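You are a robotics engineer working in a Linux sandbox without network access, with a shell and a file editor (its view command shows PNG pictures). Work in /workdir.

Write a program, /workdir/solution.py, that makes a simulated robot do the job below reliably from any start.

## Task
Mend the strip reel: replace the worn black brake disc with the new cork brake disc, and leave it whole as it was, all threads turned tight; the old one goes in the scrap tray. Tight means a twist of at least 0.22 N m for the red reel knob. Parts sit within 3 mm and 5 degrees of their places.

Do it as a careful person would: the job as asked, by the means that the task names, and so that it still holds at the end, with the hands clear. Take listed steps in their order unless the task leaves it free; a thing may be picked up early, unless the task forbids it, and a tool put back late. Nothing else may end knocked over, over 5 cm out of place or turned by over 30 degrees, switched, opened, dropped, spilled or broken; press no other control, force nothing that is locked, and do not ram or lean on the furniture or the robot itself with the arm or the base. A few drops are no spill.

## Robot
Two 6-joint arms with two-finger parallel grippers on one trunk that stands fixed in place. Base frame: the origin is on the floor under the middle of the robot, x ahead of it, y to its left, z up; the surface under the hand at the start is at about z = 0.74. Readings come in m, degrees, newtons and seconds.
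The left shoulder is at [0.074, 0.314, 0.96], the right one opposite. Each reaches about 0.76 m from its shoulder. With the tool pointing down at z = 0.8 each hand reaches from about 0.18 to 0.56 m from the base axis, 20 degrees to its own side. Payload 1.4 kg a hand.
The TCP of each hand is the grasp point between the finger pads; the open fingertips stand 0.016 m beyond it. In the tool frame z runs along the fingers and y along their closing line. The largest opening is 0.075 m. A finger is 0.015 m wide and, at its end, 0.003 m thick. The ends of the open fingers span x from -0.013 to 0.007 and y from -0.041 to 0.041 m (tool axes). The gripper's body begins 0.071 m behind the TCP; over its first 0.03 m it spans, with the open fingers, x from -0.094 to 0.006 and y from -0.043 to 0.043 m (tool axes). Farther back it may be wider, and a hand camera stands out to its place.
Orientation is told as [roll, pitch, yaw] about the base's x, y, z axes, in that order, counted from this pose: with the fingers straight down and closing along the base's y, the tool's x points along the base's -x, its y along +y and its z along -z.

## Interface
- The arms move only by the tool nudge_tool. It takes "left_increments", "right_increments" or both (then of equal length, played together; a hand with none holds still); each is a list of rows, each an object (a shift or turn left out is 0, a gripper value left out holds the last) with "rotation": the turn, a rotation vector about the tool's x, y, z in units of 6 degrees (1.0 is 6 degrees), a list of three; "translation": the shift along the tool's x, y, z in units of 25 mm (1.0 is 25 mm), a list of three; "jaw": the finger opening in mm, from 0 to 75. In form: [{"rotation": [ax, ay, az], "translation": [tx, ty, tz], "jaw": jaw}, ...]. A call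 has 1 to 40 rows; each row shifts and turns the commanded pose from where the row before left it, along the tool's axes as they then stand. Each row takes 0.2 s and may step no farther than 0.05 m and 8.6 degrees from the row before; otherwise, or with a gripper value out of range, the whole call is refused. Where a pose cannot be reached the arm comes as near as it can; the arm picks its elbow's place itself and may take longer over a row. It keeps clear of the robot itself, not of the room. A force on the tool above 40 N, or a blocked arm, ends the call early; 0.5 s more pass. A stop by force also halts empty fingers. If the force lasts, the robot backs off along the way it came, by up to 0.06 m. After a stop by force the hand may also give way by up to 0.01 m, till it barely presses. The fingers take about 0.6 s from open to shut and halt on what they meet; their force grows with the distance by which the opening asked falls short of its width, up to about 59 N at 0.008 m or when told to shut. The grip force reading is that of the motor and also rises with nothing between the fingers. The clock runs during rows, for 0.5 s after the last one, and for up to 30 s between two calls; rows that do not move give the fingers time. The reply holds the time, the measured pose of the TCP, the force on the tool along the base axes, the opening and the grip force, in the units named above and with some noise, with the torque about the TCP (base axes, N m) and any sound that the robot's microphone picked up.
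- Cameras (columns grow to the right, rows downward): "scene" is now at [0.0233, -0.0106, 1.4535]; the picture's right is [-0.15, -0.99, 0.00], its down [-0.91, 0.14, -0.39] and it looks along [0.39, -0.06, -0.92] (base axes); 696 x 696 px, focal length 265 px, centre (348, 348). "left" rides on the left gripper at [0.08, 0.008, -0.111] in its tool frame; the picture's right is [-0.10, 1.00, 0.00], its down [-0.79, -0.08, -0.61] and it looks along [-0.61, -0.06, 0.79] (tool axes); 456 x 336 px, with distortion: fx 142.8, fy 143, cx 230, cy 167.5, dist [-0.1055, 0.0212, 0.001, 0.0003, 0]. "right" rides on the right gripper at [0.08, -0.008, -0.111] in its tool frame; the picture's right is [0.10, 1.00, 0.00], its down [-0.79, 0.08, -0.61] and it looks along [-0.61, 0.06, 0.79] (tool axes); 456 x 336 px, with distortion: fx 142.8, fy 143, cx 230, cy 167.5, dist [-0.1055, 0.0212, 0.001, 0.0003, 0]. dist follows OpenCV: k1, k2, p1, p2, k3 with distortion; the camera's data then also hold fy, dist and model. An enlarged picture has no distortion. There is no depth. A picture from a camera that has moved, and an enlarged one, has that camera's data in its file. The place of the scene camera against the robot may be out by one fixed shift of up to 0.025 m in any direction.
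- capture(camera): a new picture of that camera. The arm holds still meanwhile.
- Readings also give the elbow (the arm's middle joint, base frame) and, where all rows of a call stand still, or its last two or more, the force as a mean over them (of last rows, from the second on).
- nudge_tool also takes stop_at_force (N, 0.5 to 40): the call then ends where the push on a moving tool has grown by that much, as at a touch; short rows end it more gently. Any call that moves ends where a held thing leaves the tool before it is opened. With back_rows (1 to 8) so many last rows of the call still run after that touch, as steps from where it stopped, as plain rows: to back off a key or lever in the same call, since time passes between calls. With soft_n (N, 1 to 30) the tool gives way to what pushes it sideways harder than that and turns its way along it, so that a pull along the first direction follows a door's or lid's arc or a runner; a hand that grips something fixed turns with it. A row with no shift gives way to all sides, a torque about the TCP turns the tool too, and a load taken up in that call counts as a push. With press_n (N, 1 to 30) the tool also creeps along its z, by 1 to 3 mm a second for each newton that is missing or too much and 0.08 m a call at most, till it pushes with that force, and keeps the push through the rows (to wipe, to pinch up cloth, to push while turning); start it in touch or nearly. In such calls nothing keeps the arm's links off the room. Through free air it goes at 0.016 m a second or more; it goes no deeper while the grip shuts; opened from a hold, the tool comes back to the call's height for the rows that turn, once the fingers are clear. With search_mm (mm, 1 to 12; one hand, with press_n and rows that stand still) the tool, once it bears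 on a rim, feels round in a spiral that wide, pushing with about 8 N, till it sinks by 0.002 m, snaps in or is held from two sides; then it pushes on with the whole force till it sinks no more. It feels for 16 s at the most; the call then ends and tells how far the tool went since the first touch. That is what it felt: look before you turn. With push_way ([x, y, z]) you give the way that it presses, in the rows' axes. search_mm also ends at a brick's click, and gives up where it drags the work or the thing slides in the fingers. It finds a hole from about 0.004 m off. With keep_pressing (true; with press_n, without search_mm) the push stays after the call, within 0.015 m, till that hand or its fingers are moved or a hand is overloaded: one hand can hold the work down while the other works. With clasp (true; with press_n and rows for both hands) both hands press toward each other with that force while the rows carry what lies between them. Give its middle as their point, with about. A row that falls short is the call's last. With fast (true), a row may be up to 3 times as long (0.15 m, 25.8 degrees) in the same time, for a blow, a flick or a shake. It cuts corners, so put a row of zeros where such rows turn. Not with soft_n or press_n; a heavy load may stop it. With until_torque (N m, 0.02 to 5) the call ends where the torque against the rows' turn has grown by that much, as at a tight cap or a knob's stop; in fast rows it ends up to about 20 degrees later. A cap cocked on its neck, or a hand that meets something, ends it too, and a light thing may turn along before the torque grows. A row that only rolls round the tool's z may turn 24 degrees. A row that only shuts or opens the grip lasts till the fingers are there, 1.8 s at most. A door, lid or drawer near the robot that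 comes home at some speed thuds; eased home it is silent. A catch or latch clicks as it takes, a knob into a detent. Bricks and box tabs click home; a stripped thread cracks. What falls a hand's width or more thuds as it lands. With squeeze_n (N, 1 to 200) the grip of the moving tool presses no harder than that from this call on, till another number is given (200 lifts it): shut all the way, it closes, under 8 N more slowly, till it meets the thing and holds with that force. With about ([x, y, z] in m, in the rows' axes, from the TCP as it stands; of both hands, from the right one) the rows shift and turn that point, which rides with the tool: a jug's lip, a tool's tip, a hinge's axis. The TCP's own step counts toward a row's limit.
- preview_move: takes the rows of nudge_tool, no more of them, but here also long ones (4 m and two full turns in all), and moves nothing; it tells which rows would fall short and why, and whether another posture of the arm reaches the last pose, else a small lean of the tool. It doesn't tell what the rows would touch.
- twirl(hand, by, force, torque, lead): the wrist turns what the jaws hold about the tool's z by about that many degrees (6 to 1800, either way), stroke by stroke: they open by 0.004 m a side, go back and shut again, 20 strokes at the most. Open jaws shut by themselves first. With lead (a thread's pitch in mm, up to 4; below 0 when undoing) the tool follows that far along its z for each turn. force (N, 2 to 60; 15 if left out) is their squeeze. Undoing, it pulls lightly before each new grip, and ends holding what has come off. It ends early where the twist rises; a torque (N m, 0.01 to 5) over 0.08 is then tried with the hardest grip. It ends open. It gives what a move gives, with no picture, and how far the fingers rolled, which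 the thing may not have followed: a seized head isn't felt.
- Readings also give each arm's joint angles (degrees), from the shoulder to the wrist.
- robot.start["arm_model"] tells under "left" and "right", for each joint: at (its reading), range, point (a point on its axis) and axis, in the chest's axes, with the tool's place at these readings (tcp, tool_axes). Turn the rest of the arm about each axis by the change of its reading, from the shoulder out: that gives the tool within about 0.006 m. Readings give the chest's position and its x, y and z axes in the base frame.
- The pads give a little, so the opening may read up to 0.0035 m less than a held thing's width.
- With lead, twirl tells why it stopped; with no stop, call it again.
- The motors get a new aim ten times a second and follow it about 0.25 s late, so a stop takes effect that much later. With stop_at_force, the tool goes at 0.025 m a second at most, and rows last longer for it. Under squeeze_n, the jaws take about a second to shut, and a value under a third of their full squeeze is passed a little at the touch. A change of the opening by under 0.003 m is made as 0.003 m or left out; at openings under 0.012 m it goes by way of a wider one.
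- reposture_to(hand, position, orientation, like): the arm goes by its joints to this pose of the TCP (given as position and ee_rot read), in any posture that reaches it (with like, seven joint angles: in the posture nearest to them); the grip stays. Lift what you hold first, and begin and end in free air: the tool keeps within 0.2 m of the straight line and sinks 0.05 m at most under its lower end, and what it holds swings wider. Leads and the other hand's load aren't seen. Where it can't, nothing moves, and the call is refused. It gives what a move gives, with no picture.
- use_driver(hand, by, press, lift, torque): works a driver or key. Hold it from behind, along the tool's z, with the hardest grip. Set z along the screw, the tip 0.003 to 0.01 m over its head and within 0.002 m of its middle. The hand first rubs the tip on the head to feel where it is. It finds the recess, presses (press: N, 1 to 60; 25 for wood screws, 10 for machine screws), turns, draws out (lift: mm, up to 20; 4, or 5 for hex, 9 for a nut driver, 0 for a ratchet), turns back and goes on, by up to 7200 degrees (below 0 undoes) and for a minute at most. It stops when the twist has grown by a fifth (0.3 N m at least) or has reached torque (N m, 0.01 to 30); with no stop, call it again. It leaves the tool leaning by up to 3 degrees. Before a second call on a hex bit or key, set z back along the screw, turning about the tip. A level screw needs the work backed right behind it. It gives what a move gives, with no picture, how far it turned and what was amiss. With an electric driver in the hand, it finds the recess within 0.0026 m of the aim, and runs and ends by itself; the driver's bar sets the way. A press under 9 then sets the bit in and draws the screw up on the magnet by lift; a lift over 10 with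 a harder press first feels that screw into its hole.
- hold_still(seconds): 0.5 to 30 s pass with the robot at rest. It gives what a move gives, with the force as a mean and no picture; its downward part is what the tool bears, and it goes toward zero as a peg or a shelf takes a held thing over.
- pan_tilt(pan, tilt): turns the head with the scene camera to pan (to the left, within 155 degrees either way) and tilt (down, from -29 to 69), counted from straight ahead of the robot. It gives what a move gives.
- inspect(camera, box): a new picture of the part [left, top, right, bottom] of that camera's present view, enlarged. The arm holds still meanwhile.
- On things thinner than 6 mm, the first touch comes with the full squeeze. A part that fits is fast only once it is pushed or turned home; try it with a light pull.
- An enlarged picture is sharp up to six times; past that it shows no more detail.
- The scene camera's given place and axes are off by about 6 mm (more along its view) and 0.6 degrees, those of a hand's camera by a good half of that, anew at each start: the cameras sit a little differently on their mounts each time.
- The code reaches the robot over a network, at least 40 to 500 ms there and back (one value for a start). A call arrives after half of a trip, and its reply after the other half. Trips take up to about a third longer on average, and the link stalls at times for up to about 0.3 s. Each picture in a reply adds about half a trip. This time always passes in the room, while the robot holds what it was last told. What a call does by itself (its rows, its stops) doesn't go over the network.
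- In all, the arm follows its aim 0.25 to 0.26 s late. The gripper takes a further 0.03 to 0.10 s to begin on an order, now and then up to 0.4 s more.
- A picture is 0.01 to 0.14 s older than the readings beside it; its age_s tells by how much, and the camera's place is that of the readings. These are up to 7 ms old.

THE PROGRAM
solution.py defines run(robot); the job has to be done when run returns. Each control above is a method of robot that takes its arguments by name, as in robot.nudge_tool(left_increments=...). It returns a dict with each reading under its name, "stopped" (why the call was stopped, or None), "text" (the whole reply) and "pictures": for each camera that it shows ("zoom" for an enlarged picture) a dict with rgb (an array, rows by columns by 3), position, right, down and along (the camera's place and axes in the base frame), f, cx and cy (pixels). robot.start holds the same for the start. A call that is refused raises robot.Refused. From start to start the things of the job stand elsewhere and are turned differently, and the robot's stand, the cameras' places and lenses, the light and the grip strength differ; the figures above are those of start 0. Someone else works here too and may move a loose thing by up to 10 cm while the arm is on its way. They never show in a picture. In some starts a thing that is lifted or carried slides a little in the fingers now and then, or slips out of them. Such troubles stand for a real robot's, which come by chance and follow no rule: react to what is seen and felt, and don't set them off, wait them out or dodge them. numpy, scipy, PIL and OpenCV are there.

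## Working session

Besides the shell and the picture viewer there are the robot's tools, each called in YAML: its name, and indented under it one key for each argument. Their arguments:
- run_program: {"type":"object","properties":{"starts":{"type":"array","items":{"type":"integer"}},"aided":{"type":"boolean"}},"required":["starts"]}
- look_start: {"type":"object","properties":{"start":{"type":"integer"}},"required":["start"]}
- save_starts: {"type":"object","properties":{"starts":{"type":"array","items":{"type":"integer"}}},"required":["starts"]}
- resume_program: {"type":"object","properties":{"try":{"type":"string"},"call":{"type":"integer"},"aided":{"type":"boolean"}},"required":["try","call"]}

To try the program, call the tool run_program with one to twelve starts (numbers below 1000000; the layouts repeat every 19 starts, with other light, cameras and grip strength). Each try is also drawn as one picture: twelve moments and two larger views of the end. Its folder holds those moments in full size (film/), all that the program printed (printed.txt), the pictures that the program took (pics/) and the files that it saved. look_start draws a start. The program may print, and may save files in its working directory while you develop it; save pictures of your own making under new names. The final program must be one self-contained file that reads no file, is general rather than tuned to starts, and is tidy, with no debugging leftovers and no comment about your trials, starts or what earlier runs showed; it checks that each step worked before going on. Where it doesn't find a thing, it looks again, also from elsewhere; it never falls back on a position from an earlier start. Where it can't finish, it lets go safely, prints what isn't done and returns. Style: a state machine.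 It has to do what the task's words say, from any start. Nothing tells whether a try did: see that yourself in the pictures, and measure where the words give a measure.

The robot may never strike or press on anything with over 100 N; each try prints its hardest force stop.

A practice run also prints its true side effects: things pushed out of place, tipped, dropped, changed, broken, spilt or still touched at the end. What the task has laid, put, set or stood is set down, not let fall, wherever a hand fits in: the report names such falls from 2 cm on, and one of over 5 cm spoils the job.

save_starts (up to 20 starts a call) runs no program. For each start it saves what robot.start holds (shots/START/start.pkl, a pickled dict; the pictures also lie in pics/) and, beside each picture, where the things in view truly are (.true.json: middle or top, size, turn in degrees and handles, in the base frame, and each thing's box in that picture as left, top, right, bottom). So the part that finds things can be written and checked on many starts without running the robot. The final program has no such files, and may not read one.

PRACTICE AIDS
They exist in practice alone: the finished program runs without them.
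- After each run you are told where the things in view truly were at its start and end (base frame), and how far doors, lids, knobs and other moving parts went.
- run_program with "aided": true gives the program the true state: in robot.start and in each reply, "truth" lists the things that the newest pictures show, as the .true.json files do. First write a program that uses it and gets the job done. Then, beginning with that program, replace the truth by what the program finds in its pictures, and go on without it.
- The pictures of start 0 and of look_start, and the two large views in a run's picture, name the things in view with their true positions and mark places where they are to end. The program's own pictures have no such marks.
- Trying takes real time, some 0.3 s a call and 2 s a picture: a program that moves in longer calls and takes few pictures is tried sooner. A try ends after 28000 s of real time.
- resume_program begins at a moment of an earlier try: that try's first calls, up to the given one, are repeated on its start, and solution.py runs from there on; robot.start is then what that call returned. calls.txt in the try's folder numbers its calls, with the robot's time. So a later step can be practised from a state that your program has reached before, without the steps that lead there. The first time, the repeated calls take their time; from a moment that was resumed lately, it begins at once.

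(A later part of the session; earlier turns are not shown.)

```bash
cd /workdir; sed -n 1,365p solution.py
```

```text
"""Mend the strip reel: swap its worn brake disc for the new cork one.

The parts sit on a fixed spindle. From the bottom up they are the brake disc, the coil reel, the star keeper, the
spring and the knob. The robot unscrews the knob, parks the parts on the bench, sets the worn disc down in the scrap
tray, threads the cork disc and the parked parts back on, and turns the knob tight.

Job is the state machine. After survey and line_up, the state choose picks each step from where the parts are:

    taking apart      unscrew or take_off, then park or scrap
    putting together  pick_up, then put_on or start_thread; screw_down, tighten, check
    after a mishap    recover, seek, seek_tray, stand_up, give_up

Lengths are in metres and angles in degrees, unless a docstring or a comment says otherwise.
"""

from contextlib import suppress
from functools import partial
from itertools import islice, product

import cv2
import numpy as np
from scipy.ndimage import gaussian_filter1d
from scipy.spatial.transform import Rotation

MM = 1e-3
UP = np.array([0.0, 0.0, 1.0])
DOWN = np.diag([-1.0, 1.0, -1.0])  # the tool's axes with the fingers straight down


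# Geometry


def unit(v):
    return v / np.linalg.norm(v, axis=-1, keepdims=True)


def rot(vector):
    """The matrix of a rotation vector in radians."""
    return Rotation.from_rotvec(vector).as_matrix()


def spin(degrees):
    """A rotation about the vertical."""
    return rot(UP * np.radians(degrees))


def swing(a, b):
    """The smallest rotation that takes direction a to direction b."""
    axis = np.cross(a, b)
    sine = np.linalg.norm(axis)
    return np.eye(3) if sine < 1e-9 else rot(axis / sine * np.arctan2(sine, a @ b))


def angle(a, b):
    return np.degrees(np.arctan2(np.linalg.norm(np.cross(a, b)), a @ b))


def ring(centre, radius, count=16):
    """Points on a level circle."""
    a = np.linspace(0, 2 * np.pi, count, endpoint=False)
    return centre + radius * np.c_[np.cos(a), np.sin(a), 0 * a]


class Pose:
    """A place p and a rotation R."""

    def __init__(self, p, R=None):
        self.p = np.array(p, float)
        self.R = np.eye(3) if R is None else np.array(R, float)

    def __matmul__(self, other):
        return Pose(self.p + self.R @ other.p, self.R @ other.R)

    def inv(self):
        return Pose(-self.R.T @ self.p, self.R.T)

    def apply(self, points):
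        return np.asarray(points) @ self.R.T + self.p

    def shifted(self, by):
        return Pose(self.p + by, self.R)

    @property
    def axis(self):
        return self.R[:, 2]


# Pictures

def camera_of(picture):
    axes = np.array([picture["right"], picture["down"], picture["along"]]).T
    return Pose(picture["position"], Rotation.from_matrix(axes).as_matrix())


class View:
    """An undistorted picture with its camera."""

    def __init__(self, picture, gains=1.0):
        self.rgb = (picture["rgb"] * gains).astype(np.float32)
        self.camera = camera_of(picture)
        self.f = picture["f"]
        self.centre = np.array([picture["cx"], picture["cy"]]) - 0.5
        self.free = np.ones(self.rgb.shape[:2], np.uint8)
        self.maps = {}

    def project(self, points):
        q = (points - self.camera.p) @ self.camera.R
        return q[..., :2] / np.maximum(q[..., 2:], 1e-3) * self.f + self.centre

    def scale(self, point):
        """Pixels to a metre at this point."""
        return self.f / max((point - self.camera.p) @ self.camera.axis, 0.02)

    def shows(self, uv, margin=3):
        """Which of these pixels lie in the picture and are not masked."""
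        h, w = self.free.shape
        ij = np.rint(uv).astype(int)
        inside = (ij >= margin).all(-1) & (ij[..., 0] < w - margin) & (ij[..., 1] < h - margin)
        return inside & (self.free[np.clip(ij[..., 1], 0, h - 1), np.clip(ij[..., 0], 0, w - 1)] > 0)

    def map(self, name):
        """A colour measure that is high on one kind of surface, whatever the light."""
        if name not in self.maps:
            r, g, b = cv2.split(cv2.GaussianBlur(self.rgb, (0, 0), 0.7))
            total, bright = r + g + b + 25, np.maximum(r, g) + 12
            self.maps[name] = {
                "warm": lambda: 4.0 * (r - g) / total,
                "yellow": lambda: 3.0 * (np.minimum(r, g) - b) / total,
                "dark": lambda: -np.log(bright),
                "black": lambda: -0.6 * np.log(bright) - 2.5 * (abs(r - g) + np.maximum(g - b, 0)) / total,
                "light": lambda: np.log(r + 12),
            }[name]()
        return self.maps[name]

    def cover(self, points):
        """Mask what lies behind these points."""
        hull = cv2.convexHull(np.rint(self.project(points)).clip(-1e4, 1e4).astype(np.int32))
        cv2.fillConvexPoly(self.free, hull, 0)

    def from_above(self, centre, span, z, cell):
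        """The points of a level square, their colours, and which of them are in sight."""
        steps = np.arange(-span, span + cell / 2, cell)
        grid = np.stack(np.meshgrid(centre[0] + steps, centre[1] + steps, [z], indexing="ij"), -1)[:, :, 0]
        uv = self.project(grid)
        blur = max(0.7, 0.4 * cell * self.scale(np.r_[centre[:2], z]))
        return grid, sample(cv2.GaussianBlur(self.rgb, (0, 0), blur), uv), self.shows(uv, 1)


def white_balance(rgb):
    """Gains that give the bench in this picture its usual colour."""
    r, g, b = cv2.split(cv2.GaussianBlur(rgb, (0, 0), 2).astype(float))
    bench = (g > 1.5 * r) & (b > 0.75 * g) & (b < 1.3 * g) & (g > 45)
    if bench.mean() < 0.01:
        return np.ones(3)
    return np.array([0.5 / np.median(r[bench] / g[bench]), 1.0, 1 / np.median(b[bench] / g[bench])])


def painted(rgb, paint):
    """Which of these colours are of that kind."""
    red, blue = (rgb[..., 0] + 2) / (rgb[..., 1] + 4), (rgb[..., 2] + 4) / (rgb[..., 1] + 4)
    low, high, palest, bluest = {"bench": (0.25, 0.68, 0.8, 1.22), "floor": (0.0, 0.8, 1.22, 9.0),
                                 "red": (1.9, 99.0, 0.6, 9.0), "yellow": (0.95, 1.6, 0.0, 0.62),
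                                 "amber": (0.95, 1.6, 0.0, 0.42), "tan": (1.08, 1.9, 0.3, 0.82),
                                 "brass": (0.98, 1.9, 0.0, 0.85),
                                 "grey": (np.where(rgb[..., 1] < 35, 0.62, 0.76), 1.9, 0.8, 1.4)}[paint]
    return (red > low) & (red < high) & (blue > palest) & (blue < bluest)


def sample(image, uv):
    """An image's values at these pixels."""
    uv = uv.astype(np.float32)
    flat = uv.reshape(uv.shape[0], -1, 2)
    out = cv2.remap(image, flat[..., 0], flat[..., 1], cv2.INTER_LINEAR, borderMode=cv2.BORDER_REPLICATE)
    return out.reshape(uv.shape[:-1] + image.shape[2:])


# Fitting shapes to edges

class Shape:
    """The edges of an upright part, in mm, with the origin in the middle of its foot; rough is how far they stray."""

    def __init__(self, rough=0.0):
        self.edges, self.solids, self.rough = [], [], rough

    def rim(self, colour, r, z, half=0, hole=False):
        """A circle: all of it, the half towards the camera (1) or the other half (-1)."""
        def points(eye):
            out = ring(0, 1, int(np.clip(3 * r, 40, 160)))
            out = out[half * (out @ eye - r) >= 0]
            return out * r + UP * z, np.cross(UP, out), -out if hole else out
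        self.edges.append((colour, points))
        return self

    def end(self, colour, r, z):
        """The part of a cylinder's outline that its end at this distance from its middle makes."""
        def points(eye):
            out = ring(0, 1, 40)
            out = out[(out @ eye > r) != (eye[2] / z > 1)]
            return out * r + UP * z, np.cross(UP, out), out + UP * np.sign(z)
        self.edges.append((colour, points))
        return self

    def laid(self, r):
        """This cylinder, given round its middle, as it lies on its side along x."""
        lying = Pose(UP * r, rot([0, np.pi / 2, 0]))

        def points(eye, make):
            where, along, out = make(lying.inv().apply(eye))
            return lying.apply(where), along @ lying.R.T, out @ lying.R.T
        self.edges = [(colour, partial(points, make=make)) for colour, make in self.edges]
        return self

    def wall(self, colour, r, z0, z1):
        """The two straight lines of a cylinder's outline."""
        def points(eye):
            far = np.hypot(*eye[:2])
            a = np.arctan2(eye[1], eye[0]) + np.array([-1, 1]) * np.arccos(min(r / far, 1))
            z = np.arange(z0 + 1, z1 - 0.9, 2.0) if far > 1.3 * r else np.zeros(0)
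            out = np.repeat(np.c_[np.cos(a), np.sin(a), 0 * a], len(z), 0)
            return out * r + np.outer(np.tile(z, 2), UP), 0 * out + UP, out
        self.edges.append((colour, points))
        return self

    def bar(self, colour, a, b, out, thickness=0.0):
        """A straight edge: its foot where its side faces the camera, else its top."""
        a, b = np.array(a, float), np.array(b, float)
        count = max(2, int(np.linalg.norm(b - a) / 3))
        p = a + np.outer((np.arange(count) + 0.5) / count, b - a)

        def points(eye):
            return p + UP * thickness * ((eye - a) @ out < 0), 0 * p + unit(b - a), 0 * p + out
        self.edges.append((colour, points))
        return self

    def solid(self, r, z0, z1):
        """A cylinder that hides the edges behind it."""
        self.solids.append((r, z0, z1))
        return self

    def drum(self, colour, r, z0, z1):
        """The outline of a cylinder."""
        return self.rim(colour, r, z1, -1).rim(colour, r, z0, 1).wall(colour, r, z0, z1).solid(r, z0, z1)

    def hides(self, points, eye):
        hidden = np.zeros(len(points), bool)
        ray = eye - points
        nearest = -(points[:, :2] * ray[:, :2]).sum(1) / (ray[:, :2] ** 2).sum(1)
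        for r, z0, z1 in self.solids:
            t0, t1 = (np.maximum((z - points[:, 2]) / ray[:, 2], 0) for z in (z0, z1))
            across = points[:, :2] + np.clip(nearest, t0, t1)[:, None] * ray[:, :2]
            hidden |= (t1 > 0.004) & (np.linalg.norm(across, axis=1) < r - 0.3)
        return hidden

    def outline(self, view, pose, whole=False):
        """The edge points in sight, with their pixels, their normals in the picture and their edges' numbers."""
        eye = pose.inv().apply(view.camera.p) / MM
        found = [make(eye) for _, make in self.edges]
        points, along, out = (np.concatenate(x) for x in zip(*found))
        edge = np.repeat(np.arange(len(found)), [len(x[0]) for x in found])
        uv, ahead, aside = (view.project(pose.apply((points + 0.1 * step) * MM)) for step in (0, along, out))
        normal = unit((ahead - uv)[:, ::-1] * [1, -1] + 1e-12)
        normal *= np.sign((normal * (aside - uv)).sum(1))[:, None]
        keep = (view.shows(uv) | whole) & ~self.hides(points, eye)
        return points[keep] * MM, uv[keep], normal[keep], edge[keep]


def find_edges(view, shape, uv, normal, edge, reach):
    """How far along each normal the expected change of colour lies, and how strong it is."""
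    t = np.arange(-np.ceil(reach) - 3, np.ceil(reach) + 3.1, 0.5)
    side = normal[:, ::-1] * [1, -1]
    grid = (uv[:, None, None] + t[:, None, None] * normal[:, None, None]
            + np.array([-1.2, 0, 1.2])[:, None] * side[:, None, None])
    colours = np.array([c for c, _ in shape.edges])[edge]
    profile = np.zeros(grid.shape[:2], np.float32)
    for colour in set(colours):
        profile[colours == colour] = sample(view.map(colour), grid[colours == colour]).mean(2)
    fall = -8 * gaussian_filter1d(profile, 1.6, axis=1, order=1)
    best = np.argmax(np.minimum(fall, 0.6 + 0.1 * fall) * np.exp(-0.5 * (t / reach) ** 2) * (abs(t) <= reach), 1)
    rows = np.arange(len(uv))
    strength = fall[rows, best]
    rgb = sample(view.rgb, grid).mean(2)
    change = np.linalg.norm(gaussian_filter1d(rgb, 1.6, axis=1, order=1), axis=2)
    peak = np.argmax(change * (abs(t - t[best][:, None]) <= 1.6), 1).clip(1, len(t) - 2)
    a, b, c = (change[rows, peak + k] for k in (-1, 0, 1))
    strength[(b < a) | (b < c)] = 0
    return t[peak] + 0.25 * (a - c) / np.minimum(a - 2 * b + c, -1e-6), strength


def nudged(pose, x):
    """A pose shifted by the first three values (mm) and turned by the last three."""
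    return Pose(pose.p + x[:3] * MM, rot(np.radians(x[3:])) @ pose.R)


def refine(view, shape, pose, loose=(30, 30, 30, 5, 5, 0), prior=None, reaches=(3, 2, 1.2, 0.8, 0.6)):
    """The pose that fits a shape to the picture's edges, and the share of them that match.

    Loose tells how far (mm, degrees) it may be from the prior.
    """
    prior = prior or pose
    stiff = 1 / np.maximum(loose, 1e-3)
    x = np.r_[(pose.p - prior.p) / MM, np.degrees(Rotation.from_matrix(pose.R @ prior.R.T).as_rotvec())]
    share = 0.0
    rough = shape.rough * MM * view.scale(pose.p)
    for reach in reaches:
        pose = nudged(prior, x)
        points, uv, normal, edge = shape.outline(view, pose)
        if len(points) < 12:
            return pose, 0.0
        reach = max(2.0, 2 * rough, reach * MM * view.scale(pose.p))
        offset, strength = find_edges(view, shape, uv, normal, edge, reach)
        seen = (normal * uv).sum(1) + offset
        trust = np.clip((strength - 0.06) / 0.15, 0, 1)

        def misses(y):
            return (normal * view.project(nudged(prior, y).apply(points))).sum(1) - seen

        for width in (0.6, 0.35, 0.22, 0.22):
            miss = misses(x)
            slope = np.stack([(misses(x + 0.01 * e) - miss) / 0.01 for e in np.eye(6)], 1)
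            weight = trust / (1 + (miss / max(0.5, 1.5 * rough, width * reach)) ** 2) ** 2
            x = x - np.linalg.solve(slope.T @ (slope * weight[:, None]) + np.diag(stiff ** 2),
                                    slope.T @ (weight * miss) + stiff ** 2 * x)
        share = np.mean((abs(misses(x)) < max(1.3, rough)) & (trust > 0.3))
    return nudged(prior, x), share


def search(view, shape, pose, span, depth, turns=(0,)):
    """The place within span (across) and depth (up or down) at which the shape's outline shows best."""
    pixels = view.scale(pose.p)
    step = max(span / 22, 1.5 / pixels)
    blur = max(1.0, 0.6 * step * pixels)
    across = np.arange(-span, span + step / 2, step)
    sight = unit(view.camera.p - pose.p)
    shifts = np.stack(np.meshgrid(across, across, [0.0]), -1).reshape(-1, 3)
    slopes = {}
    for colour in {c for c, _ in shape.edges}:
        image = cv2.GaussianBlur(view.map(colour), (0, 0), blur)
        slopes[colour] = np.dstack([cv2.Sobel(image, -1, 1, 0), cv2.Sobel(image, -1, 0, 1)]) * (blur * 2.5 / 8)
    best = (-1.0, pose)
    for turn in turns:
        for lift in np.linspace(-depth, depth, 2 * int(depth / 0.004) + 1):
            start = Pose(pose.p + sight * lift / sight[2], pose.R @ spin(turn))
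            points, _, normal, edge = shape.outline(view, start, whole=True)
            pick = np.linspace(0, len(points) - 1, min(len(points), 110)).astype(int)
            uv = view.project(start.apply(points[pick]) + shifts[:, None])
            colours = np.array([c for c, _ in shape.edges])[edge[pick]]
            match = np.zeros(uv.shape[:2])
            for colour in set(colours):
                own = colours == colour
                slope = sample(slopes[colour], uv[:, own])
                size = np.linalg.norm(slope, axis=2) + 1e-6
                facing = np.maximum(-(slope * normal[pick][own]).sum(2) / size, 0)
                match[:, own] = facing ** 6 * size / (size + 0.25)
            shown = view.shows(uv)
            score = (match * shown).sum(1) / np.maximum(shown.sum(1), 0.6 * len(pick))
            if score.max() > best[0]:
                best = (score.max(), start.shifted(shifts[score.argmax()]))
    return best[1]



# The robot

TABLE = 0.74  # the bench's height; each hand learns from its pictures how far its own readings differ
CRUISE = 0.888  # the TCP's height at which a held part clears the spindle
```

```bash
cd /workdir; sed -n 365,985p solution.py | head -330
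```

```text
CRUISE = 0.888  # the TCP's height at which a held part clears the spindle

# The gripper in mm and tool axes: its opening, the corners of a finger's end, and a finger's hull from its inner face.
WIDE = 75.0
TIP = np.array([7.0, 0.0, 13.0])
HEEL = np.array([-13.0, 0.0, 16.0])
TIP_THICKNESS = 3.1
FINGER = np.array([(8, -0.5, 15), (8, 4, 15), (-14, -0.5, 17), (8, 8, -6), (8, 34, -50), (8, 34, -75),
                   (8, -0.5, -75), (-62, -0.5, -75)], float)


class Trouble(Exception):
    """A step did not work."""


def upright(p, yaw, lean=0.0):
    """A tool that points down, or outward from there by lean degrees."""
    return Pose(p, spin(yaw) @ rot([0, -np.radians(lean), 0]) @ DOWN)


def heading(R):
    """The yaw of a tool or a part, told by its y axis."""
    return np.degrees(np.arctan2(-R[0, 1], R[1, 1]))


def at_height(pose, z):
    return Pose([*pose.p[:2], z], pose.R)


def apart(a, b):
    """The level distance between points."""
    return np.linalg.norm((a - b)[..., :2], axis=-1)


def wrap(degrees, period=360.0):
    return (degrees + period / 2) % period - period / 2


def between(a, b):
    """The angle between two orientations."""
    return np.degrees(Rotation.from_matrix(a.T @ b).magnitude())


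def blend(a, b, t):
    """The pose at the share t of the way from a to b."""
    turn = Rotation.from_matrix(a.R.T @ b.R).as_rotvec()
    return Pose(a.p + t * (b.p - a.p), a.R @ rot(t * turn))


class Link:
    """The robot with its newest readings."""

    def __init__(self, robot):
        self.robot, self.readings = robot, dict(robot.start)
        self.gains = {name: white_balance(picture["rgb"]) for name, picture in robot.start["pictures"].items()}

    def __call__(self, control, **arguments):
        try:
            reply = getattr(self.robot, control)(**arguments)
        except self.robot.Refused as refusal:
            raise Trouble(f"{control} was refused: {refusal}") from None
        self.readings.update(reply)
        return reply

    def zoom(self, camera, uv):
        """An enlarged picture of the part of the camera's view that holds these pixels."""
        size = np.array(self.robot.start["pictures"][camera]["rgb"].shape[1::-1])
        low = np.clip(uv.min(0), 0, size - 24)
        high = np.clip(uv.max(0), low + 24, size)
        box = [int(round(x)) for x in (*low, *high)]
        return View(self("inspect", camera=camera, box=box)["pictures"]["zoom"], self.gains[camera])


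class Hand:
    """One arm. Its poses are true ones: what its camera sees corrects what its motors read.

    Aim is the pose last commanded, as the motors would read it; mount is the camera's pose in the tool; grip is the
    held part's pose in the tool; barred lists the poses that have not worked for it.
    """

    # How large each of the errors in effects() is likely to be.
    SPREAD = np.r_[np.radians([1.0, 1.0, 3.0, 4.0, 2.0, 0.35, 0.35, 1.0, 1.0]),
                   np.array([6, 6, 8, 8, 8, 3, 3, 3, 3]) * MM]

    def __init__(self, link, side):
        self.link, self.side = link, side
        start = link.robot.start
        model = start["arm_model"][side]
        chest = np.array(start["chest position"])
        joints = np.array(model["point"]) + chest
        tool = Pose(model["tcp"] + chest, Rotation.from_matrix(np.array(model["tool_axes"]).T).as_matrix())
        self.base = np.r_[joints[0, :2], joints[1, 2]]
        self.links = [np.linalg.norm(a - b) for a, b in
                      ((joints[1], self.base), (joints[3], joints[1]), (joints[4], joints[3]))]
        self.crank = tool.inv().apply(joints[6]) * [1, 1, 0]
        self.wrist = np.diff(np.r_[tool.inv().apply(joints[4:6])[:, 2], 0])
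        self.limits = np.array(model["range"])
        self.lens = start["pictures"][side]
        self.aim = self.reading()
        self.given_mount = self.aim.inv() @ camera_of(self.lens)
        self.mount = self.given_mount
        self.error = np.zeros(len(self.SPREAD))
        self.sightings, self.barred = [], []
        self.ready = self.unseen = False
        self.held = self.grip = None
        self.tries = 0

    def read(self, name):
        return np.array(self.link.readings[f"{self.side}_{name}"], float)

    def reading(self):
        turn = Rotation.from_euler("xyz", self.read("ee_rot"), degrees=True).as_matrix()
        return Pose(self.read("position"), turn @ DOWN)

    @property
    def pose(self):
        return self.corrected(self.reading())

    @property
    def goal(self):
        return self.corrected(self.aim)

    @property
    def width(self):
        """The opening in mm."""
        return float(self.read("width")) / MM

    def bearing(self, point):
        return np.degrees(np.arctan2(*(point - self.base)[1::-1]))

    def effects(self, read):
        """How each of the arm's errors shifts and turns the tool at this pose."""
        roll = read.apply(self.crank)
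        out = unit((roll - self.base) * [1, 1, 0])
        side, none = np.cross(UP, out), np.zeros(3)
        far, high = ((roll - self.base) @ out - 0.42) / 0.2, (roll[2] - 0.85) / 0.2
        turns = [(UP, self.base), (side, self.base), (read.axis, roll), (side, roll), (out, roll),
                 (read.R[:, 0], read.p), (read.R[:, 1], read.p), (side * far, roll), (side * high, roll)]
        shifts = [out, side, UP, *np.eye(3)[:2], out * far, out * high, UP * far, UP * high]
        return np.array([np.r_[np.cross(axis, read.p - point), axis] for axis, point in turns]
                        + [np.r_[shift, none] for shift in shifts]).T

    def corrected(self, read):
        """The true pose at this reading."""
        change = self.effects(read) @ self.error
        return Pose(read.p + change[:3], rot(change[3:]) @ read.R)

    def command_for(self, pose):
        """The reading at this true pose."""
        read = pose
        for _ in range(4):
            change = self.effects(read) @ self.error
            read = Pose(pose.p - change[:3], rot(-change[3:]) @ pose.R)
        return read

    def learn(self, view, seen, place, doubt):
        """Add a sighting of an upright thing at a known place, and fit the arm's errors to all sightings.

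        Doubt is that of the place (x, y, z in mm) and of the tilt. Tells the thing's pose with the new errors.
        """
        self.sightings.append((view.read, self.effects(view.read), view.tool.inv() @ seen, np.array(place),
                               np.r_[np.array(doubt[:3]) * MM, np.radians([doubt[3]] * 2)]))
        for _ in range(3):
            matrix, vector = np.diag(self.SPREAD ** -2), -self.error / self.SPREAD ** 2
            for read, effects, relative, where, sigma in self.sightings:
                change = effects @ self.error
                tool = Pose(read.p + change[:3], rot(change[3:]) @ read.R)
                thing = tool @ relative
                miss = np.r_[thing.p - where, thing.axis[:2]] / sigma
                slope = np.r_[effects[:3] + np.cross(effects[3:].T, thing.p - tool.p).T,
                              np.cross(effects[3:].T, thing.axis).T[:2]] / sigma[:, None]
                weight = 1 / np.sqrt(1 + (miss / 2.5) ** 2)
                matrix += slope.T @ (slope * weight[:, None])
                vector -= slope.T @ (miss * weight)
            self.error = self.error + np.linalg.solve(matrix, vector)
        return self.corrected(view.read) @ view.tool.inv() @ seen

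    def slack(self, pose):
        """Degrees left to the nearest end of a joint's range at this pose; negative out of reach."""
        read = self.command_for(pose)
        hub = read.apply(self.crank) - self.wrist[1] * read.axis - self.base
        out = unit(hub * [1, 1, 0])
        side = np.cross(UP, out)
        down = unit(read.axis - (read.axis @ side) * side)
        arm = hub - self.wrist[0] * down
        offset, upper, fore = self.links
        r, z = arm @ out - offset, arm[2]
        cosine = (r * r + z * z - upper ** 2 - fore ** 2) / (2 * upper * fore)
        if cosine > 1:
            return -30.0 * cosine
        bend = np.arccos(max(cosine, -1))
        forearm = np.arctan2(z, r) - np.arctan2(upper * np.sin(bend), fore + upper * np.cos(bend))
        pitch = 76.2 + np.degrees(forearm - np.arctan2(down @ out, -down[2]))
        roll = angle(-read.R[:, 0], np.cross(down, side))
        return min(self.limits[4, 1] - pitch, self.limits[6, 1] - roll, (np.degrees(bend) - 8) / 2,
                   self.limits[3, 1] - 13.8 - np.degrees(bend))

    def rows(self, poses):
        """Rows that take the aim through these read poses."""
        rows, last = [], self.aim
        for pose in poses:
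            step = last.inv() @ pose
            rows.append({"translation": (step.p / 0.025).tolist(),
                         "rotation": (Rotation.from_matrix(step.R).as_rotvec(degrees=True) / 6).tolist()})
            last = pose
        return rows

    def path(self, goals, step, turn):
        """Read poses that lead through these goals in steps and turns of this size."""
        poses, last = [], self.goal
        for goal in goals:
            count = int(max(np.linalg.norm(goal.p - last.p) / step, between(last.R, goal.R) / turn)) + 1
            poses += [self.command_for(blend(last, goal, (i + 1) / count)) for i in range(count)]
            last = goal
        return poses

    def nudge(self, rows, **options):
        return self.link("nudge_tool", **{f"{self.side}_increments": rows}, **options)

    def move(self, *goals, step=0.025, turn=7.0, jaw=None, rest=0, **options):
        """Go through these poses; tells why the move was stopped, if it was."""
        poses = self.path(goals, step, turn)
        poses += poses[-1:] * rest
        for first in range(0, len(poses), 40):
            part = poses[first:first + 40]
            rows = self.rows(part)
            if jaw is not None:
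                rows[0]["jaw"] = jaw
            reply = self.nudge(rows, **options)
            short = any(name.startswith(f"{self.side} hand out of reach") for name in reply)
            stopped = reply["stopped"] or next((name for name in reply if " leant on " in name), None)
            self.aim = self.reading() if stopped or short else part[-1]
            if stopped:
                return stopped
            if short and np.linalg.norm(self.aim.p - part[-1].p) > 0.008:
                self.barred.append(goals[-1])
                return "out of reach"
        return None

    def go(self, *goals, **options):
        """A move on which nothing should be met."""
        stopped = self.move(*goals, **options)
        if stopped:
            raise Trouble(f"the {self.side} hand was stopped on its way: {stopped}")

    def settle(self, goal, within=0.001):
        """Bring the free hand right to this pose, against sag and friction."""
        for _ in range(3):
            self.aim = self.reading()
            if np.linalg.norm(self.pose.p - goal.p) < within and between(self.pose.R, goal.R) < 1.0:
                return
            self.go(goal, step=0.015, rest=1)

    def lower(self, goal, force, step=0.003):
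        """Go slowly toward this pose; tells whether something was met on the way."""
        return self.move(goal, step=step, stop_at_force=force, rest=1) is not None

    def feel_for_hole(self):
        """Press the held part on what it has met, and feel round till it sinks."""
        self.nudge([{}] * 2, press_n=6, search_mm=6)
        self.aim = self.reading()

    def polar(self, pose):
        """Bearing, radius and height about the shoulder, with the tool's yaw and lean against the arm."""
        bearing = self.bearing(pose.p)
        lean = swing(-UP, spin(-bearing) @ pose.axis)
        yaw = heading(lean.T @ spin(-bearing) @ pose.R)
        return np.r_[bearing, apart(pose.p, self.base), pose.p[2], yaw, Rotation.from_matrix(lean).as_rotvec()]

    def within_reach(self, polar):
        """The pose with these polar values, drawn in and set upright as far as the arm needs."""
        turn = spin(polar[0])
        radii = np.arange(polar[1], min(polar[1], 0.3) - 0.001, -0.004)
        for radius, lean in [*product(radii, [1]), *product(radii[-1:], np.linspace(0.9, 0, 10))]:
            place = self.base + radius * turn[:, 0]
            pose = Pose([*place[:2], polar[2]], turn @ rot(lean * polar[4:]) @ spin(polar[3]) @ DOWN)
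            if self.slack(pose) > 1:
                break
        return pose

    def travel(self, *goals, jaw=None):
        """Go up to cruising height, and from there round the shoulder to each of these poses."""
        self.aim = self.reading()
        stops = [self.polar(pose) for pose in (self.goal, at_height(self.goal, max(self.goal.p[2], CRUISE)), *goals)]
        poses = []
        for a, b in zip(stops, stops[1:]):
            count = int(np.max(abs(b - a)[:4] / [4, 0.025, 0.02, 6.5])) + 1
            poses += [self.within_reach(a + (b - a) * (i + 1) / count) for i in range(count)]
        self.go(*poses, step=0.045, turn=8.0, jaw=jaw, rest=1)

    def stow(self):
        """Draw the hand in and aside, out of the head's sight of the bench."""
        side = np.sign(self.base[1])
        home = self.polar(upright(self.base * [1, 1, 0] + [0.16, 0.2 * side, 0.98], 30 * side))
        near = self.polar(self.pose)
        near[1:3], near[4:] = home[1:3], 0
        if np.linalg.norm(self.pose.p - self.within_reach(home).p) > 0.02:
            self.travel(self.within_reach(near), self.within_reach(home))

    def set_jaw(self, opening, **options):
        return self.nudge([{"jaw": float(opening)}, {}], **options)

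    def look(self, points):
        """An enlarged picture of these points, with the fingers masked."""
        seen = (self.pose @ self.mount).inv().apply(points)
        seen[:, 2] = np.maximum(seen[:, 2], 0.65 * np.linalg.norm(seen[:, :2], axis=1))
        lens = self.lens
        matrix = np.array([[lens["f"], 0, lens["cx"]], [0, lens.get("fy", lens["f"]), lens["cy"]], [0, 0, 1]])
        distortion = np.array(lens.get("dist", np.zeros(5)), float)
        uv = cv2.projectPoints(seen, np.zeros(3), np.zeros(3), matrix, distortion)[0]
        view = self.link.zoom(self.side, uv.reshape(-1, 2))
        view.read = view.camera @ self.given_mount.inv()
        view.tool = self.corrected(view.read)
        view.camera = view.tool @ self.mount
        for sign in (-1, 1):
            view.cover(view.tool.apply((FINGER + [0, self.width / 2, 0]) * [1, sign, 1] * MM))
        return view

    def find_fingertips(self):
        """Place the camera against the open fingers, seen over the bare bench; tells whether they showed."""
        half = (self.width + TIP_THICKNESS) / 2
        corners = [(x, y, TIP[2]) for x in (-14, 26) for y in (-half - 13, half + 13)]
        self.mount = self.given_mount
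        view = self.look(self.pose.apply(np.array(corners) * MM))
        x, y = np.meshgrid(np.arange(-10, 22, 0.1), np.arange(-11, 11, 0.1), indexing="ij")
        tips = []
        for sign in (-1, 1):
            plane = np.dstack([x, y + sign * half, 0 * x + TIP[2]])
            warmth = sample(view.map("warm"), view.project(view.tool.apply(plane * MM)))
            bench, finger = np.median(warmth[-30:]), np.percentile(warmth[:40], 92)
```

```bash
cd /workdir; sed -n 695,985p solution.py
```

```text
            covered = warmth > (bench + finger) / 2
            end = np.argmax(covered.sum(1) < 12)
            if finger - bench < 0.25 or end < 30 or covered[end + 15:].mean() > 0.01 or covered[end - 12].sum() > 45:
                return False
            tips.append([x[end, 0], plane[end - 12:end - 4, :, 1][covered[end - 12:end - 4]].mean(), TIP[2]])
        tips, eye = np.array(tips), self.mount.p / MM
        off = eye + (tips.mean(0) - eye) * 2 * half / (tips[1, 1] - tips[0, 1]) - TIP
        if np.linalg.norm(off) > 28 or abs(tips[1, 0] - tips[0, 0]) > 2.5:
            return False
        self.mount = self.given_mount.shifted(-off * MM)
        return True



# The things on the bench

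MATCHED, SURE = 0.55, 0.9  # shares of a shape's edges that have to show


def disc_shape(top, foot, face):
    """A brake disc, with the colour measures of its far rim, its foot and its face."""
    return (Shape().rim(top, 27, 10.4, -1).rim(foot, 27, 0.8, 1).rim(face, 27, 10.7, 1)
            .rim(face, 6.75, 9.8, hole=True))


def flange_shape():
    return Shape().rim("warm", 70, 2.3, -1).rim("warm", 70, 0.4, 1)


def reel_shape():
    return flange_shape().rim("dark", 15, 23.2, -1).solid(15, 0, 24.5)


def base_shape():
    return Shape().rim("warm", 55, 9, -1).rim("light", 55, 9.5, 1).solid(27, 9, 47)


def keeper_shape():
    shape = Shape().rim("black", 23, 22.8, -1).rim("black", 23, 3.2, 1).solid(23, 0, 22.8)
    arm = (((27, 6.6), (67, 6.6), (0, 1)), ((27, -6.6), (67, -6.6), (0, -1)), ((68, -5), (68, 5), (1, 0)))
    for k in range(6):
        turn = spin(60 * k)
        for a, b, out in arm:
            shape.bar("black", turn @ (*a, 0), turn @ (*b, 0), turn @ (*out, 0), 3.2)
    return shape


def spring_shape():
    return Shape().drum("yellow", 11.5, 0.4, 19.6).rim("light", 11.5, 19.6, 1).rim("light", 6.8, 19.6, hole=True)


def knob_shape():
    return (Shape(rough=0.9).rim("warm", 17.7, 19.5, -1).rim("warm", 18.2, 0.5, 1).wall("warm", 18.1, 0, 20)
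            .solid(17, 0, 19.5))


def lying_shape(r, half, colour="warm", rough=0.0):
    """A cylinder of this radius and half length that lies on its side."""
    return Shape(rough).wall(colour, r, -half, half).end(colour, r, -half).end(colour, r, half).laid(r)


def share(mask, shown, kernel, least):
    """Round each cell, the share of the kernel's cells in sight that the mask holds."""
    kernel = kernel.astype(np.float32) / kernel.sum()
    found, total = (cv2.filter2D(m.astype(np.float32), -1, kernel, borderType=cv2.BORDER_CONSTANT)
                    for m in (mask & shown, shown))
    return found / np.maximum(total, least)


def square(half, cell):
    """A level grid round the origin."""
    steps = np.arange(-int(half / cell), int(half / cell) + 1) * cell
    return np.stack(np.meshgrid(steps, steps, [0.0], indexing="ij"), -1)[:, :, 0]


class Post:
    """An upright cylinder that the hands keep clear of."""

    def __init__(self, foot, radius, height):
        self.pose, self.radius, self.height = Pose(foot), radius, height

    def distance(self, points):
        return apart(points, self.pose.p) - self.radius

    def away(self, point):
        """The way that a part tilts which leans on it at this point."""
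        return unit((point - self.pose.p) * [1, 1, 0])


class Part:
    """A part of the reel: its looks and measures (given in mm), and where it is now.

    It is gripped round its core, with the fingertips clear above its foot; seat is the height of that foot over
    the bench when the part is on the spindle. A fall may leave it turned by 90 or 180 degrees: then its pose is
    that of the spot under its middle, and if it lies on its side, the x of that pose runs from foot to top.
    Its reacher is the hand that has begun to reach for it, and that keeps this work if it can.
    """

    def __init__(self, name, shapes, paint, radius, core, height, seat, clear, brim=0, symmetry=0, shows_tilt=True,
                 lying=None, capped=False):
        self.name, self.shapes, self.paint, self.symmetry, self.shows_tilt = name, shapes, paint, symmetry, shows_tilt
        self.radius, self.core, self.height, self.clear, self.brim = np.array([radius, core, height, clear, brim]) * MM
        self.seat = TABLE + seat * MM
        self.blob, self.face = (self.radius, self.brim) if paint == "brass" else (self.core, self.height)
        self.opening = min(WIDE, 2 * core + 18)
        self.lying, self.capped, self.turned = lying, capped, 0
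        self.pose = self.place = self.yaw = self.reacher = None

    @property
    def top(self):
        return 2 * self.core if self.turned == 90 else self.height

    @property
    def twisted(self):
        """How far its arms, if it has any, are turned from the yaw at which they first stood."""
        known = self.symmetry and self.yaw is not None
        return abs(wrap(heading(self.pose.R) - self.yaw, self.symmetry)) if known else 0.0

    def hull(self, pose, margin=0.0):
        """Points that enclose it at this pose."""
        return pose.apply(np.r_[ring(0 * UP, self.radius + margin), ring(UP * self.top, self.core + margin)])

    def tiers(self):
        """Upright cylinders that hold it as it lies."""
        rise = self.radius * np.hypot(*self.pose.axis[:2])
        core = Post(self.pose.p, self.core, rise + self.top)
        return [core, Post(self.pose.p, self.radius, rise + self.brim)] if self.brim else [core]

    def grip(self, lean):
        """Its pose in a tool that takes it with this lean."""
        R = upright(0 * UP, 0, lean).R
        lowest = (np.array([TIP, HEEL]) @ R.T)[:, 2].min()
        pads = R @ (np.clip(0.3 * lean, -6, 2), 0, 10)
        return Pose([-pads[0] * MM, 0, self.clear - lowest * MM], R).inv()

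    def match(self, view, shape, guess, span, depth, tilt):
        """The pose within span of the guess at which this shape fits best, and the share of its edges that show."""
        if shape is self.lying:
            turns, tilt, patch = np.arange(-90, 90, 7.5), 0, ring(UP * 1.7 * self.core, 0.3 * self.core, 40)
        else:
            turns = np.arange(0, self.symmetry, 5) - self.symmetry / 2 if self.symmetry else (0,)
            tilt, patch = tilt * self.shows_tilt, ring(UP * self.face, 0.8 * self.blob, 40)
        pose = search(view, shape, guess, span, depth, turns)
        loose = (20, 20, 2 * depth / MM, tilt, tilt, 5 if len(turns) > 1 else 0)
        pose, matched = refine(view, shape, pose, loose, Pose(guess.p, pose.R))
        uv = view.project(pose.apply(patch))
        colours = sample(view.rgb, uv[:, None])[view.shows(uv), 0]
        return pose, matched if len(colours) >= 8 and painted(colours, self.paint).mean() > 0.35 else 0.0

    def fit(self, view, guess, span, depth=0.004, tilt=3.0):
        """Its pose in this picture, if it stands within span of the guess."""
        for shape in self.shapes:
            pose, matched = self.match(view, shape, guess, span, depth, tilt)
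            if matched > MATCHED:
                return pose
        return None

    def fit_resting(self, view, guesses, span, depth=0.004, tilt=3.0):
        """Its pose near the best of these guesses, be it standing or turned over."""
        best, found, lies = MATCHED, None, False
        for guess in guesses:
            steep = angle(guess.axis, UP)
            for shape in self.shapes + [self.lying] * bool(self.lying and steep < 5):
                expected = self.lying if self.turned == 90 else self.shapes[0]
                if shape is self.lying and shape is not expected and best > SURE:
                    break
                pose, matched = self.match(view, shape, guess, span, depth, tilt)
                matched -= 0.001 * steep + (0.1 if expected is self.lying else 0.05) * (shape is not expected)
                if matched > best and abs(pose.p[2] - guess.p[2]) < 0.008 + 1.5 * depth:
                    best, found, lies = matched, pose, shape is self.lying
        if found is None:
            return None
        self.turned = 90 if lies else 180 * self.shows_hole(view, found @ Pose(UP * self.height), 0.3)
        towards = unit(found.inv().apply(view.camera.p) - UP * self.core)[0]
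        if lies and self.capped and abs(towards) > 0.2:
            end = found @ Pose([np.sign(towards) * self.height / 2, 0, self.core], rot([0, np.pi / 2, 0]))
            if self.shows_hole(view, end, 0.11) == (towards > 0):
                return Pose(found.p, found.R @ spin(180))
        return found

    def shows_hole(self, view, face, contrast):
        """Whether the face at this pose is the open one of a capped part: its middle is that much darker."""
        middle, around = (np.median(sample(view.map("light"), view.project(face.apply(ring(0, r)))[:, None]))
                          for r in (0.003, 0.01))
        return self.capped and middle < around - contrast

    def patches(self, view, centre, span, allowed):
        """The middles of the best few patches of its colour and size within span of this point."""
        cell = max(self.blob / 7, 0.002)
        grid, rgb, shown = view.from_above(centre, span + self.radius, centre[2] + self.face / 2, cell)
        far = np.linalg.norm(square(self.radius + 0.018, cell), axis=2)
        around = (far > self.radius + 0.006) & (far < self.radius + 0.018)
        coloured, bench = painted(rgb, self.paint), painted(rgb, "bench")
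        if self.paint == "grey" and (bench & shown).any():
            coloured &= rgb[..., 1] < np.median(rgb[bench & shown, 1])
        score, deep = (share(mask, shown, far < self.blob, 0.7) - share(mask, shown, around, 0.5)
                       for mask in (coloured, painted(rgb, "amber")))
        if self.paint == "yellow":  # the coil is yellow too, but paler
            score = 0.6 * score.clip(0) + deep.clip(0)
        score *= (score > 0.25) * allowed(grid) * (1 + 2 * share(bench, shown, around, 0.5))
        for _ in range(4):
            best = np.unravel_index(score.argmax(), score.shape)
            if score[best] <= 0:
                return
            yield grid[best]
            score[apart(grid, grid[best]) < self.blob + 0.01] = 0

    def find(self, view, guess, span, allowed, **options):
        """Its pose, if it rests within span of the guess and at that height."""
        for patch in self.patches(view, guess.p, span, allowed):
            pose = self.fit_resting(view, [Pose([*patch[:2], guess.p[2]], guess.R)], 0.015, **options)
            if pose:
                return pose
        return None


class Tray:
    """The scrap tray."""

    height, floor, radius = 0.025, TABLE + 0.004, 0.082
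    HALF = np.array([0.065, 0.05])

    def __init__(self):
        self.pose, self.place = None, "bench"

    def hull(self, pose, margin=0.0):
        x, y = self.HALF + margin
        return pose.apply([(i, j, z) for i in (-x, x) for j in (-y, y) for z in (0, self.height)])

    def distance(self, points, pose=None):
        """How far these points lie outside its rim; negative inside."""
        over = abs((pose or self.pose).inv().apply(points)[..., :2]) - self.HALF
        return np.linalg.norm(np.maximum(over, 0), axis=-1) + np.minimum(over.max(-1), 0)

    def away(self, point):
        """The way that a part tilts which leans on its rim at this point."""
        return unit(np.array([abs(self.distance(point + step)) - abs(self.distance(point - step))
                              for step in np.eye(3) * MM]) + 1e-9)

    def find(self, view, guess, span, allowed):
        """Its pose, as that of a steel-grey oblong with the bench all round it."""
        cell = 0.002 if span < 0.15 else 0.004
        grid, rgb, shown = view.from_above(guess.p, span + self.radius, TABLE + self.height, cell)
        grey, bench = painted(rgb, "grey"), painted(rgb, "bench")
        usable = allowed(grid) & (apart(grid, guess.p) < span)
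        best = (0.6, None)
        for yaw in range(0, 180, 4):
            out = self.distance(square(0.1, cell), Pose(0 * UP, spin(yaw)))
            rim, beside, around = ((out > a) & (out < b) for a, b in ((-0.012, 0), (0, 0.012), (0.005, 0.03)))
            score = share(~bench, shown, rim, 0.5) - share(grey, shown, beside, 0.4)
            score *= usable & (share(grey, shown, out < 0, 0.4) > 0.6) & (share(bench, shown, around, 0.4) > 0.5)
            if score.max() > best[0]:
                best = (score.max(), Pose([*grid.reshape(-1, 3)[score.argmax(), :2], TABLE], spin(yaw)))
        return best[1]


class Bench:
    """What the head camera tells of the bench around the things of the job."""

    CELL, CARD_LEAN, BACK = 0.005, 0.45, 0.44

    def __init__(self, view, hulls):
        self.grid, rgb, shown = view.from_above(np.array([0.4, 0.0]), 0.8, TABLE, self.CELL)
        for hull in hulls:
            view.cover(hull)
        behind = shown & ~view.shows(view.project(self.grid), 1)
        other = cv2.medianBlur((~(painted(rgb, "bench") & shown | behind)).astype(np.uint8), 3)
        tall = cv2.medianBlur((other & ~painted(rgb, "floor") & shown & (self.grid[..., 0] > 0.27)).astype(np.uint8), 7)
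        self.maps = {name: cv2.distanceTransform(1 - mask, cv2.DIST_L2, 5) * self.CELL
                     for name, mask in (("other", other), ("tall", tall))}

    def distance(self, kind, points):
        """How far these points lie from what is not bench ("other"), or from what may stand on it ("tall")."""
        cells = np.rint((points - self.grid[0, 0])[..., :2] / self.CELL).astype(int).clip(0, len(self.grid) - 1)
        return self.maps[kind][cells[..., 0], cells[..., 1]]

    def headroom(self, points):
        """The gap between these points and what stands about: low things, and at the back cards that lean away."""
        high = points[:, 2] - TABLE
        feet = points - np.outer(high, [self.CARD_LEAN, 0, 0])
        cards = np.maximum(self.distance("tall", feet), self.BACK - feet[:, 0])
        return np.minimum(self.distance("tall", points) + 0.2 * high, cards)



# The job

SPINDLE_TIP = TABLE + 0.108
PITCH = 1.25 * MM
TIGHT = 0.22  # N m
TWIST_MARGIN = 0.15  # N m that the joints' friction and noise may add to a reading
```

```bash
cd /workdir/runs; for d in 015_* 024_* 041_* 043_* 044_* 045_* 046_* 055_* 064_*; do grep -H -i "left the\|nowhere\|not where\|Not done" $d/printed.txt | cut -c1-150 | sed 's/printed.txt//; s/hand was stopped on its way: stopped in row/../; s/the commanded pose.*//' ; done; cat ../dev/rec.py | sed -n 1,60p
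```

```text
015_start57/:park: the left .. 5 (left hand): the held thing left the tool; 
015_start64/:park: the left .. 5 (left hand): the held thing left the tool; 
015_start64/:pick_up: the yellow brake spring is not where it was
015_start64/:pick_up: the yellow brake spring is not where it was
015_start64/:pick_up: the yellow brake spring is not where it was
015_start64/:pick_up: the yellow brake spring is not where it was
015_start64/:pick_up: the yellow brake spring is not where it was
015_start64/:pick_up: the yellow brake spring is not where it was
015_start64/:pick_up: the yellow brake spring is not where it was
015_start64/:pick_up: the yellow brake spring is not where it was
015_start64/:pick_up: the yellow brake spring is not where it was
015_start64/:pick_up: the yellow brake spring is not where it was
015_start64/:pick_up: the yellow brake spring is not where it was
015_start64/:pick_up: the yellow brake spring is not where it was
015_start64/:pick_up: the yellow brake spring is not where it was
015_start64/:pick_up: the yellow brake spring is not where it was
015_start64/:pick_up: the yellow brake spring is not where it was
015_start64/:Not done: the yellow brake spring is not on the spindle; the red reel knob is not on the spindle; the knob is not turned tight
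024_start66/:put_on: the left .. 5 (left hand): the held thing left the tool; 
024_start67/:put_on: the left .. 8 (left hand): the held thing left the tool; 
024_start68/:park: the left .. 6 (left hand): the held thing left the tool; 
024_start68/:pick_up: the left .. 5 (left hand): the held thing left the tool; 
024_start68/:Not done: the red reel knob is not on the spindle; the knob is not turned tight.
041_start81/:take_off: the right .. 6 (right hand): the held thing left the tool; the commanded po
041_start81/:pick_up: the right .. 8 (right hand): the held thing left the tool; the commanded pos
041_start83/:take_off: the left .. 8 (left hand): the held thing left the tool; 
043_start90/:pick_up: the right .. 8 (right hand): the held thing left the tool; the commanded pos
043_start93/:pick_up: the left .. 8 (left hand): the held thing left the tool; 
043_start93/:pick_up: the left .. 15 (left hand): the held thing left the tool; 
043_start95/:park: the left .. 8 (left hand): the held thing left the tool; 
043_start95/:pick_up: the left .. 11 (left hand): the held thing left the tool; 
044_start106/:take_off: the left .. 7 (left hand): the held thing left the tool; the commanded pos
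044_start106/:start_thread: the left .. 5 (left hand): the held thing left the tool; the commanded
044_start106/:park: the left .. 5 (left hand): the held thing left the tool; 
044_start97/:park: the left .. 21 (left hand): the held thing left the tool; 
044_start97/:pick_up: the left .. 7 (left hand): the held thing left the tool; 
044_start97/:pick_up: the left .. 5 (left hand): the held thing left the tool; 
044_start97/:pick_up: the left .. 17 (left hand): the held thing left the tool; 
045_start110/:take_off: the left .. 6 (left hand): the held thing left the tool; the commanded pos
045_start112/:park: the left .. 5 (left hand): the held thing left the tool; 
046_start126/:park: the left .. 7 (left hand): the held thing left the tool; 
046_start126/:pick_up: the left .. 8 (left hand): the held thing left the tool; 
046_start126/:pick_up: the left .. 10 (left hand): the held thing left the tool; the commanded pos
055_start130/:park: the left .. 14 (left hand): the held thing left the tool; 
055_start130/:Not done: the new cork brake disc is not on the spindle; the red reel knob is not on the spindle; the worn black brake disc i
055_start136/:park: the left .. 7 (left hand): the held thing left the tool; 
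055_start136/:pick_up: the left .. 11 (left hand): the held thing left the tool; the commanded pos
055_start136/:pick_up: the left .. 16 (left hand): the held thing left the tool; the commanded pos
064_start139/:take_off: the left .. 6 (left hand): the held thing left the tool; the commanded pos
#---
import pickle as _pk, time as _time
np.set_printoptions(precision=1,suppress=True,linewidth=200)
_LOG=[]; _VIEWS=[]; _OUT=[]; _SNAP={}; _TRUE={}
def note(*a): _OUT.append(' '.join(str(x) for x in a))
def extra(r):
    return ' | '.join(l for l in r['text'].split('\n') if not l.startswith(('left_','right_','chest','head','clock','left joints','right joints')))
_call=Link.__call__
def _rec(self,control,**a):
    r=_call(self,control,**a); _LOG.append((control,a,{k:v for k,v in r.items() if k!='pictures'}))
    for t in r.get('truth',[]):
        if 'centre' in t: _TRUE[t['name']]=(len(_LOG),t)
    if control=='nudge_tool':
        s='left' if 'left_increments' in a else 'right'; rows=a[s+'_increments']
        h=[h for h in _JOB[0].hands if h.side==s][0]
        odd={k:v for k,v in r.items() if not k.startswith(('left_','right_','chest','head','clock','text','pictures','stopped','truth','left joints','right joints'))}
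        note('   #%d t%.0f %s n%d'%(len(_LOG),r['clock'],s[0],len(rows)),{k:v for k,v in a.items() if 'incr' not in k} or '','p',h.pose.p/MM,'yaw %.1f'%heading(h.pose.R),'F',r[s+'_contact_force'],'Tz',r[s+'_wrist_torque'][2],'w %.1f'%h.width,r[s+'_grip_force'],(r['stopped'] or '')[:150],odd or '')
    return r
Link.__call__=_rec
_zoom=Link.zoom
def _z(self,camera,uv):
    v=_zoom(self,camera,uv); v.name=camera; v.n=len(_LOG); v.fits=[]; _VIEWS.append(v)
    if len(_VIEWS)>4: _VIEWS[-5]=_pack(_VIEWS[-5])
    return v
Link.zoom=_z
def _tr(name):
    n,t=_TRUE.get(name,(0,None))
    return None if n!=len(_LOG) else (np.array(t['centre'])-[0,0,t['size'][2]/2],t['yaw'],t['tilt'])
_fit=Part.fit
def _f(self,view,guess,span,*a,**k):
    p=_fit(self,view,guess,span,*a,**k); t=_tr(self.name)
    view.fits.append((self.name,None if p is None else (p.p,p.R),(guess.p,guess.R)))
    note('   fit v%d'%(len(_VIEWS)-1),self.name.split()[-1],'NONE' if p is None else '%s d %s tilt %s yaw %.0f'%(p.p/MM,(p.p-guess.p)/MM,np.degrees(p.axis[:2]),heading(p.R)),'true %s %s %s'%(t[0]/MM,t[1],t[2]) if t else '')
    return p
Part.fit=_f
_fr=Part.fit_resting
def _f2(self,view,guesses,span,*a,**k):
    guesses=list(guesses); p=_fr(self,view,guesses,span,*a,**k); guess=guesses[0]; t=_tr(self.name)
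    if True:
        view.fits.append((self.name,None if p is None else (p.p,p.R),(guess.p,guess.R)))
        note('   fit v%d'%(len(_VIEWS)-1),self.name.split()[-1],'NONE' if p is None else '%s d %s tilt %s yaw %.0f'%(p.p/MM,(p.p-guess.p)/MM,np.degrees(p.axis[:2]),heading(p.R)),'TURNED %d'%self.turned*bool(self.turned),'true %s %s %s'%(t[0]/MM,t[1],t[2]) if t else '')
    return p
Part.fit_resting=_f2
_ss=Job.sight_spindle
def _s(self,*a,**k):
    p=_ss(self,*a,**k); note('   spindle v%d'%(len(_VIEWS)-1),None if p is None else (p-self.spindle)/MM); return p
Job.sight_spindle=_s
_ff=Hand.find_fingertips
def _g(self):
    ok=_ff(self); note('   tips',self.side,ok,(self.mount.p-self.given_mount.p)/MM); return ok
Hand.find_fingertips=_g
STATES='survey line_up unscrew take_off pick_up park scrap put_on start_thread screw_down tighten check seek recover give_up stand_up seek_tray'.split()
def _snap(job):
    idx=lambda p: None if p is None else job.parts.index(p)
    P=lambda p: None if p is None else (p.p,p.R)
    return dict(hands=[dict(aim=P(h.aim),mount=P(h.mount),given_mount=P(h.given_mount),grip=P(h.grip),error=h.error,ready=h.ready,held=idx(h.held),sightings=[(P(a),b,P(c),d,e) for a,b,c,d,e in h.sightings]) for h in job.hands],
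        parts=[(P(p.pose),p.place) for p in job.parts],more=[(p.yaw,p.turned) for p in job.parts],tray=P(job.tray.pose),stack=[idx(p) for p in job.stack],part=idx(job.part),spots={idx(k):v for k,v in job.spots.items()},
        worker=job.worker and job.worker.side,plain={k:v for k,v in job.__dict__.items() if isinstance(v,(bool,int,float,np.ndarray))})
def _restore(job,d,start,bench):
    P=lambda p: None if p is None else Pose(*p); part=lambda i: None if i is None else job.parts[i]
```

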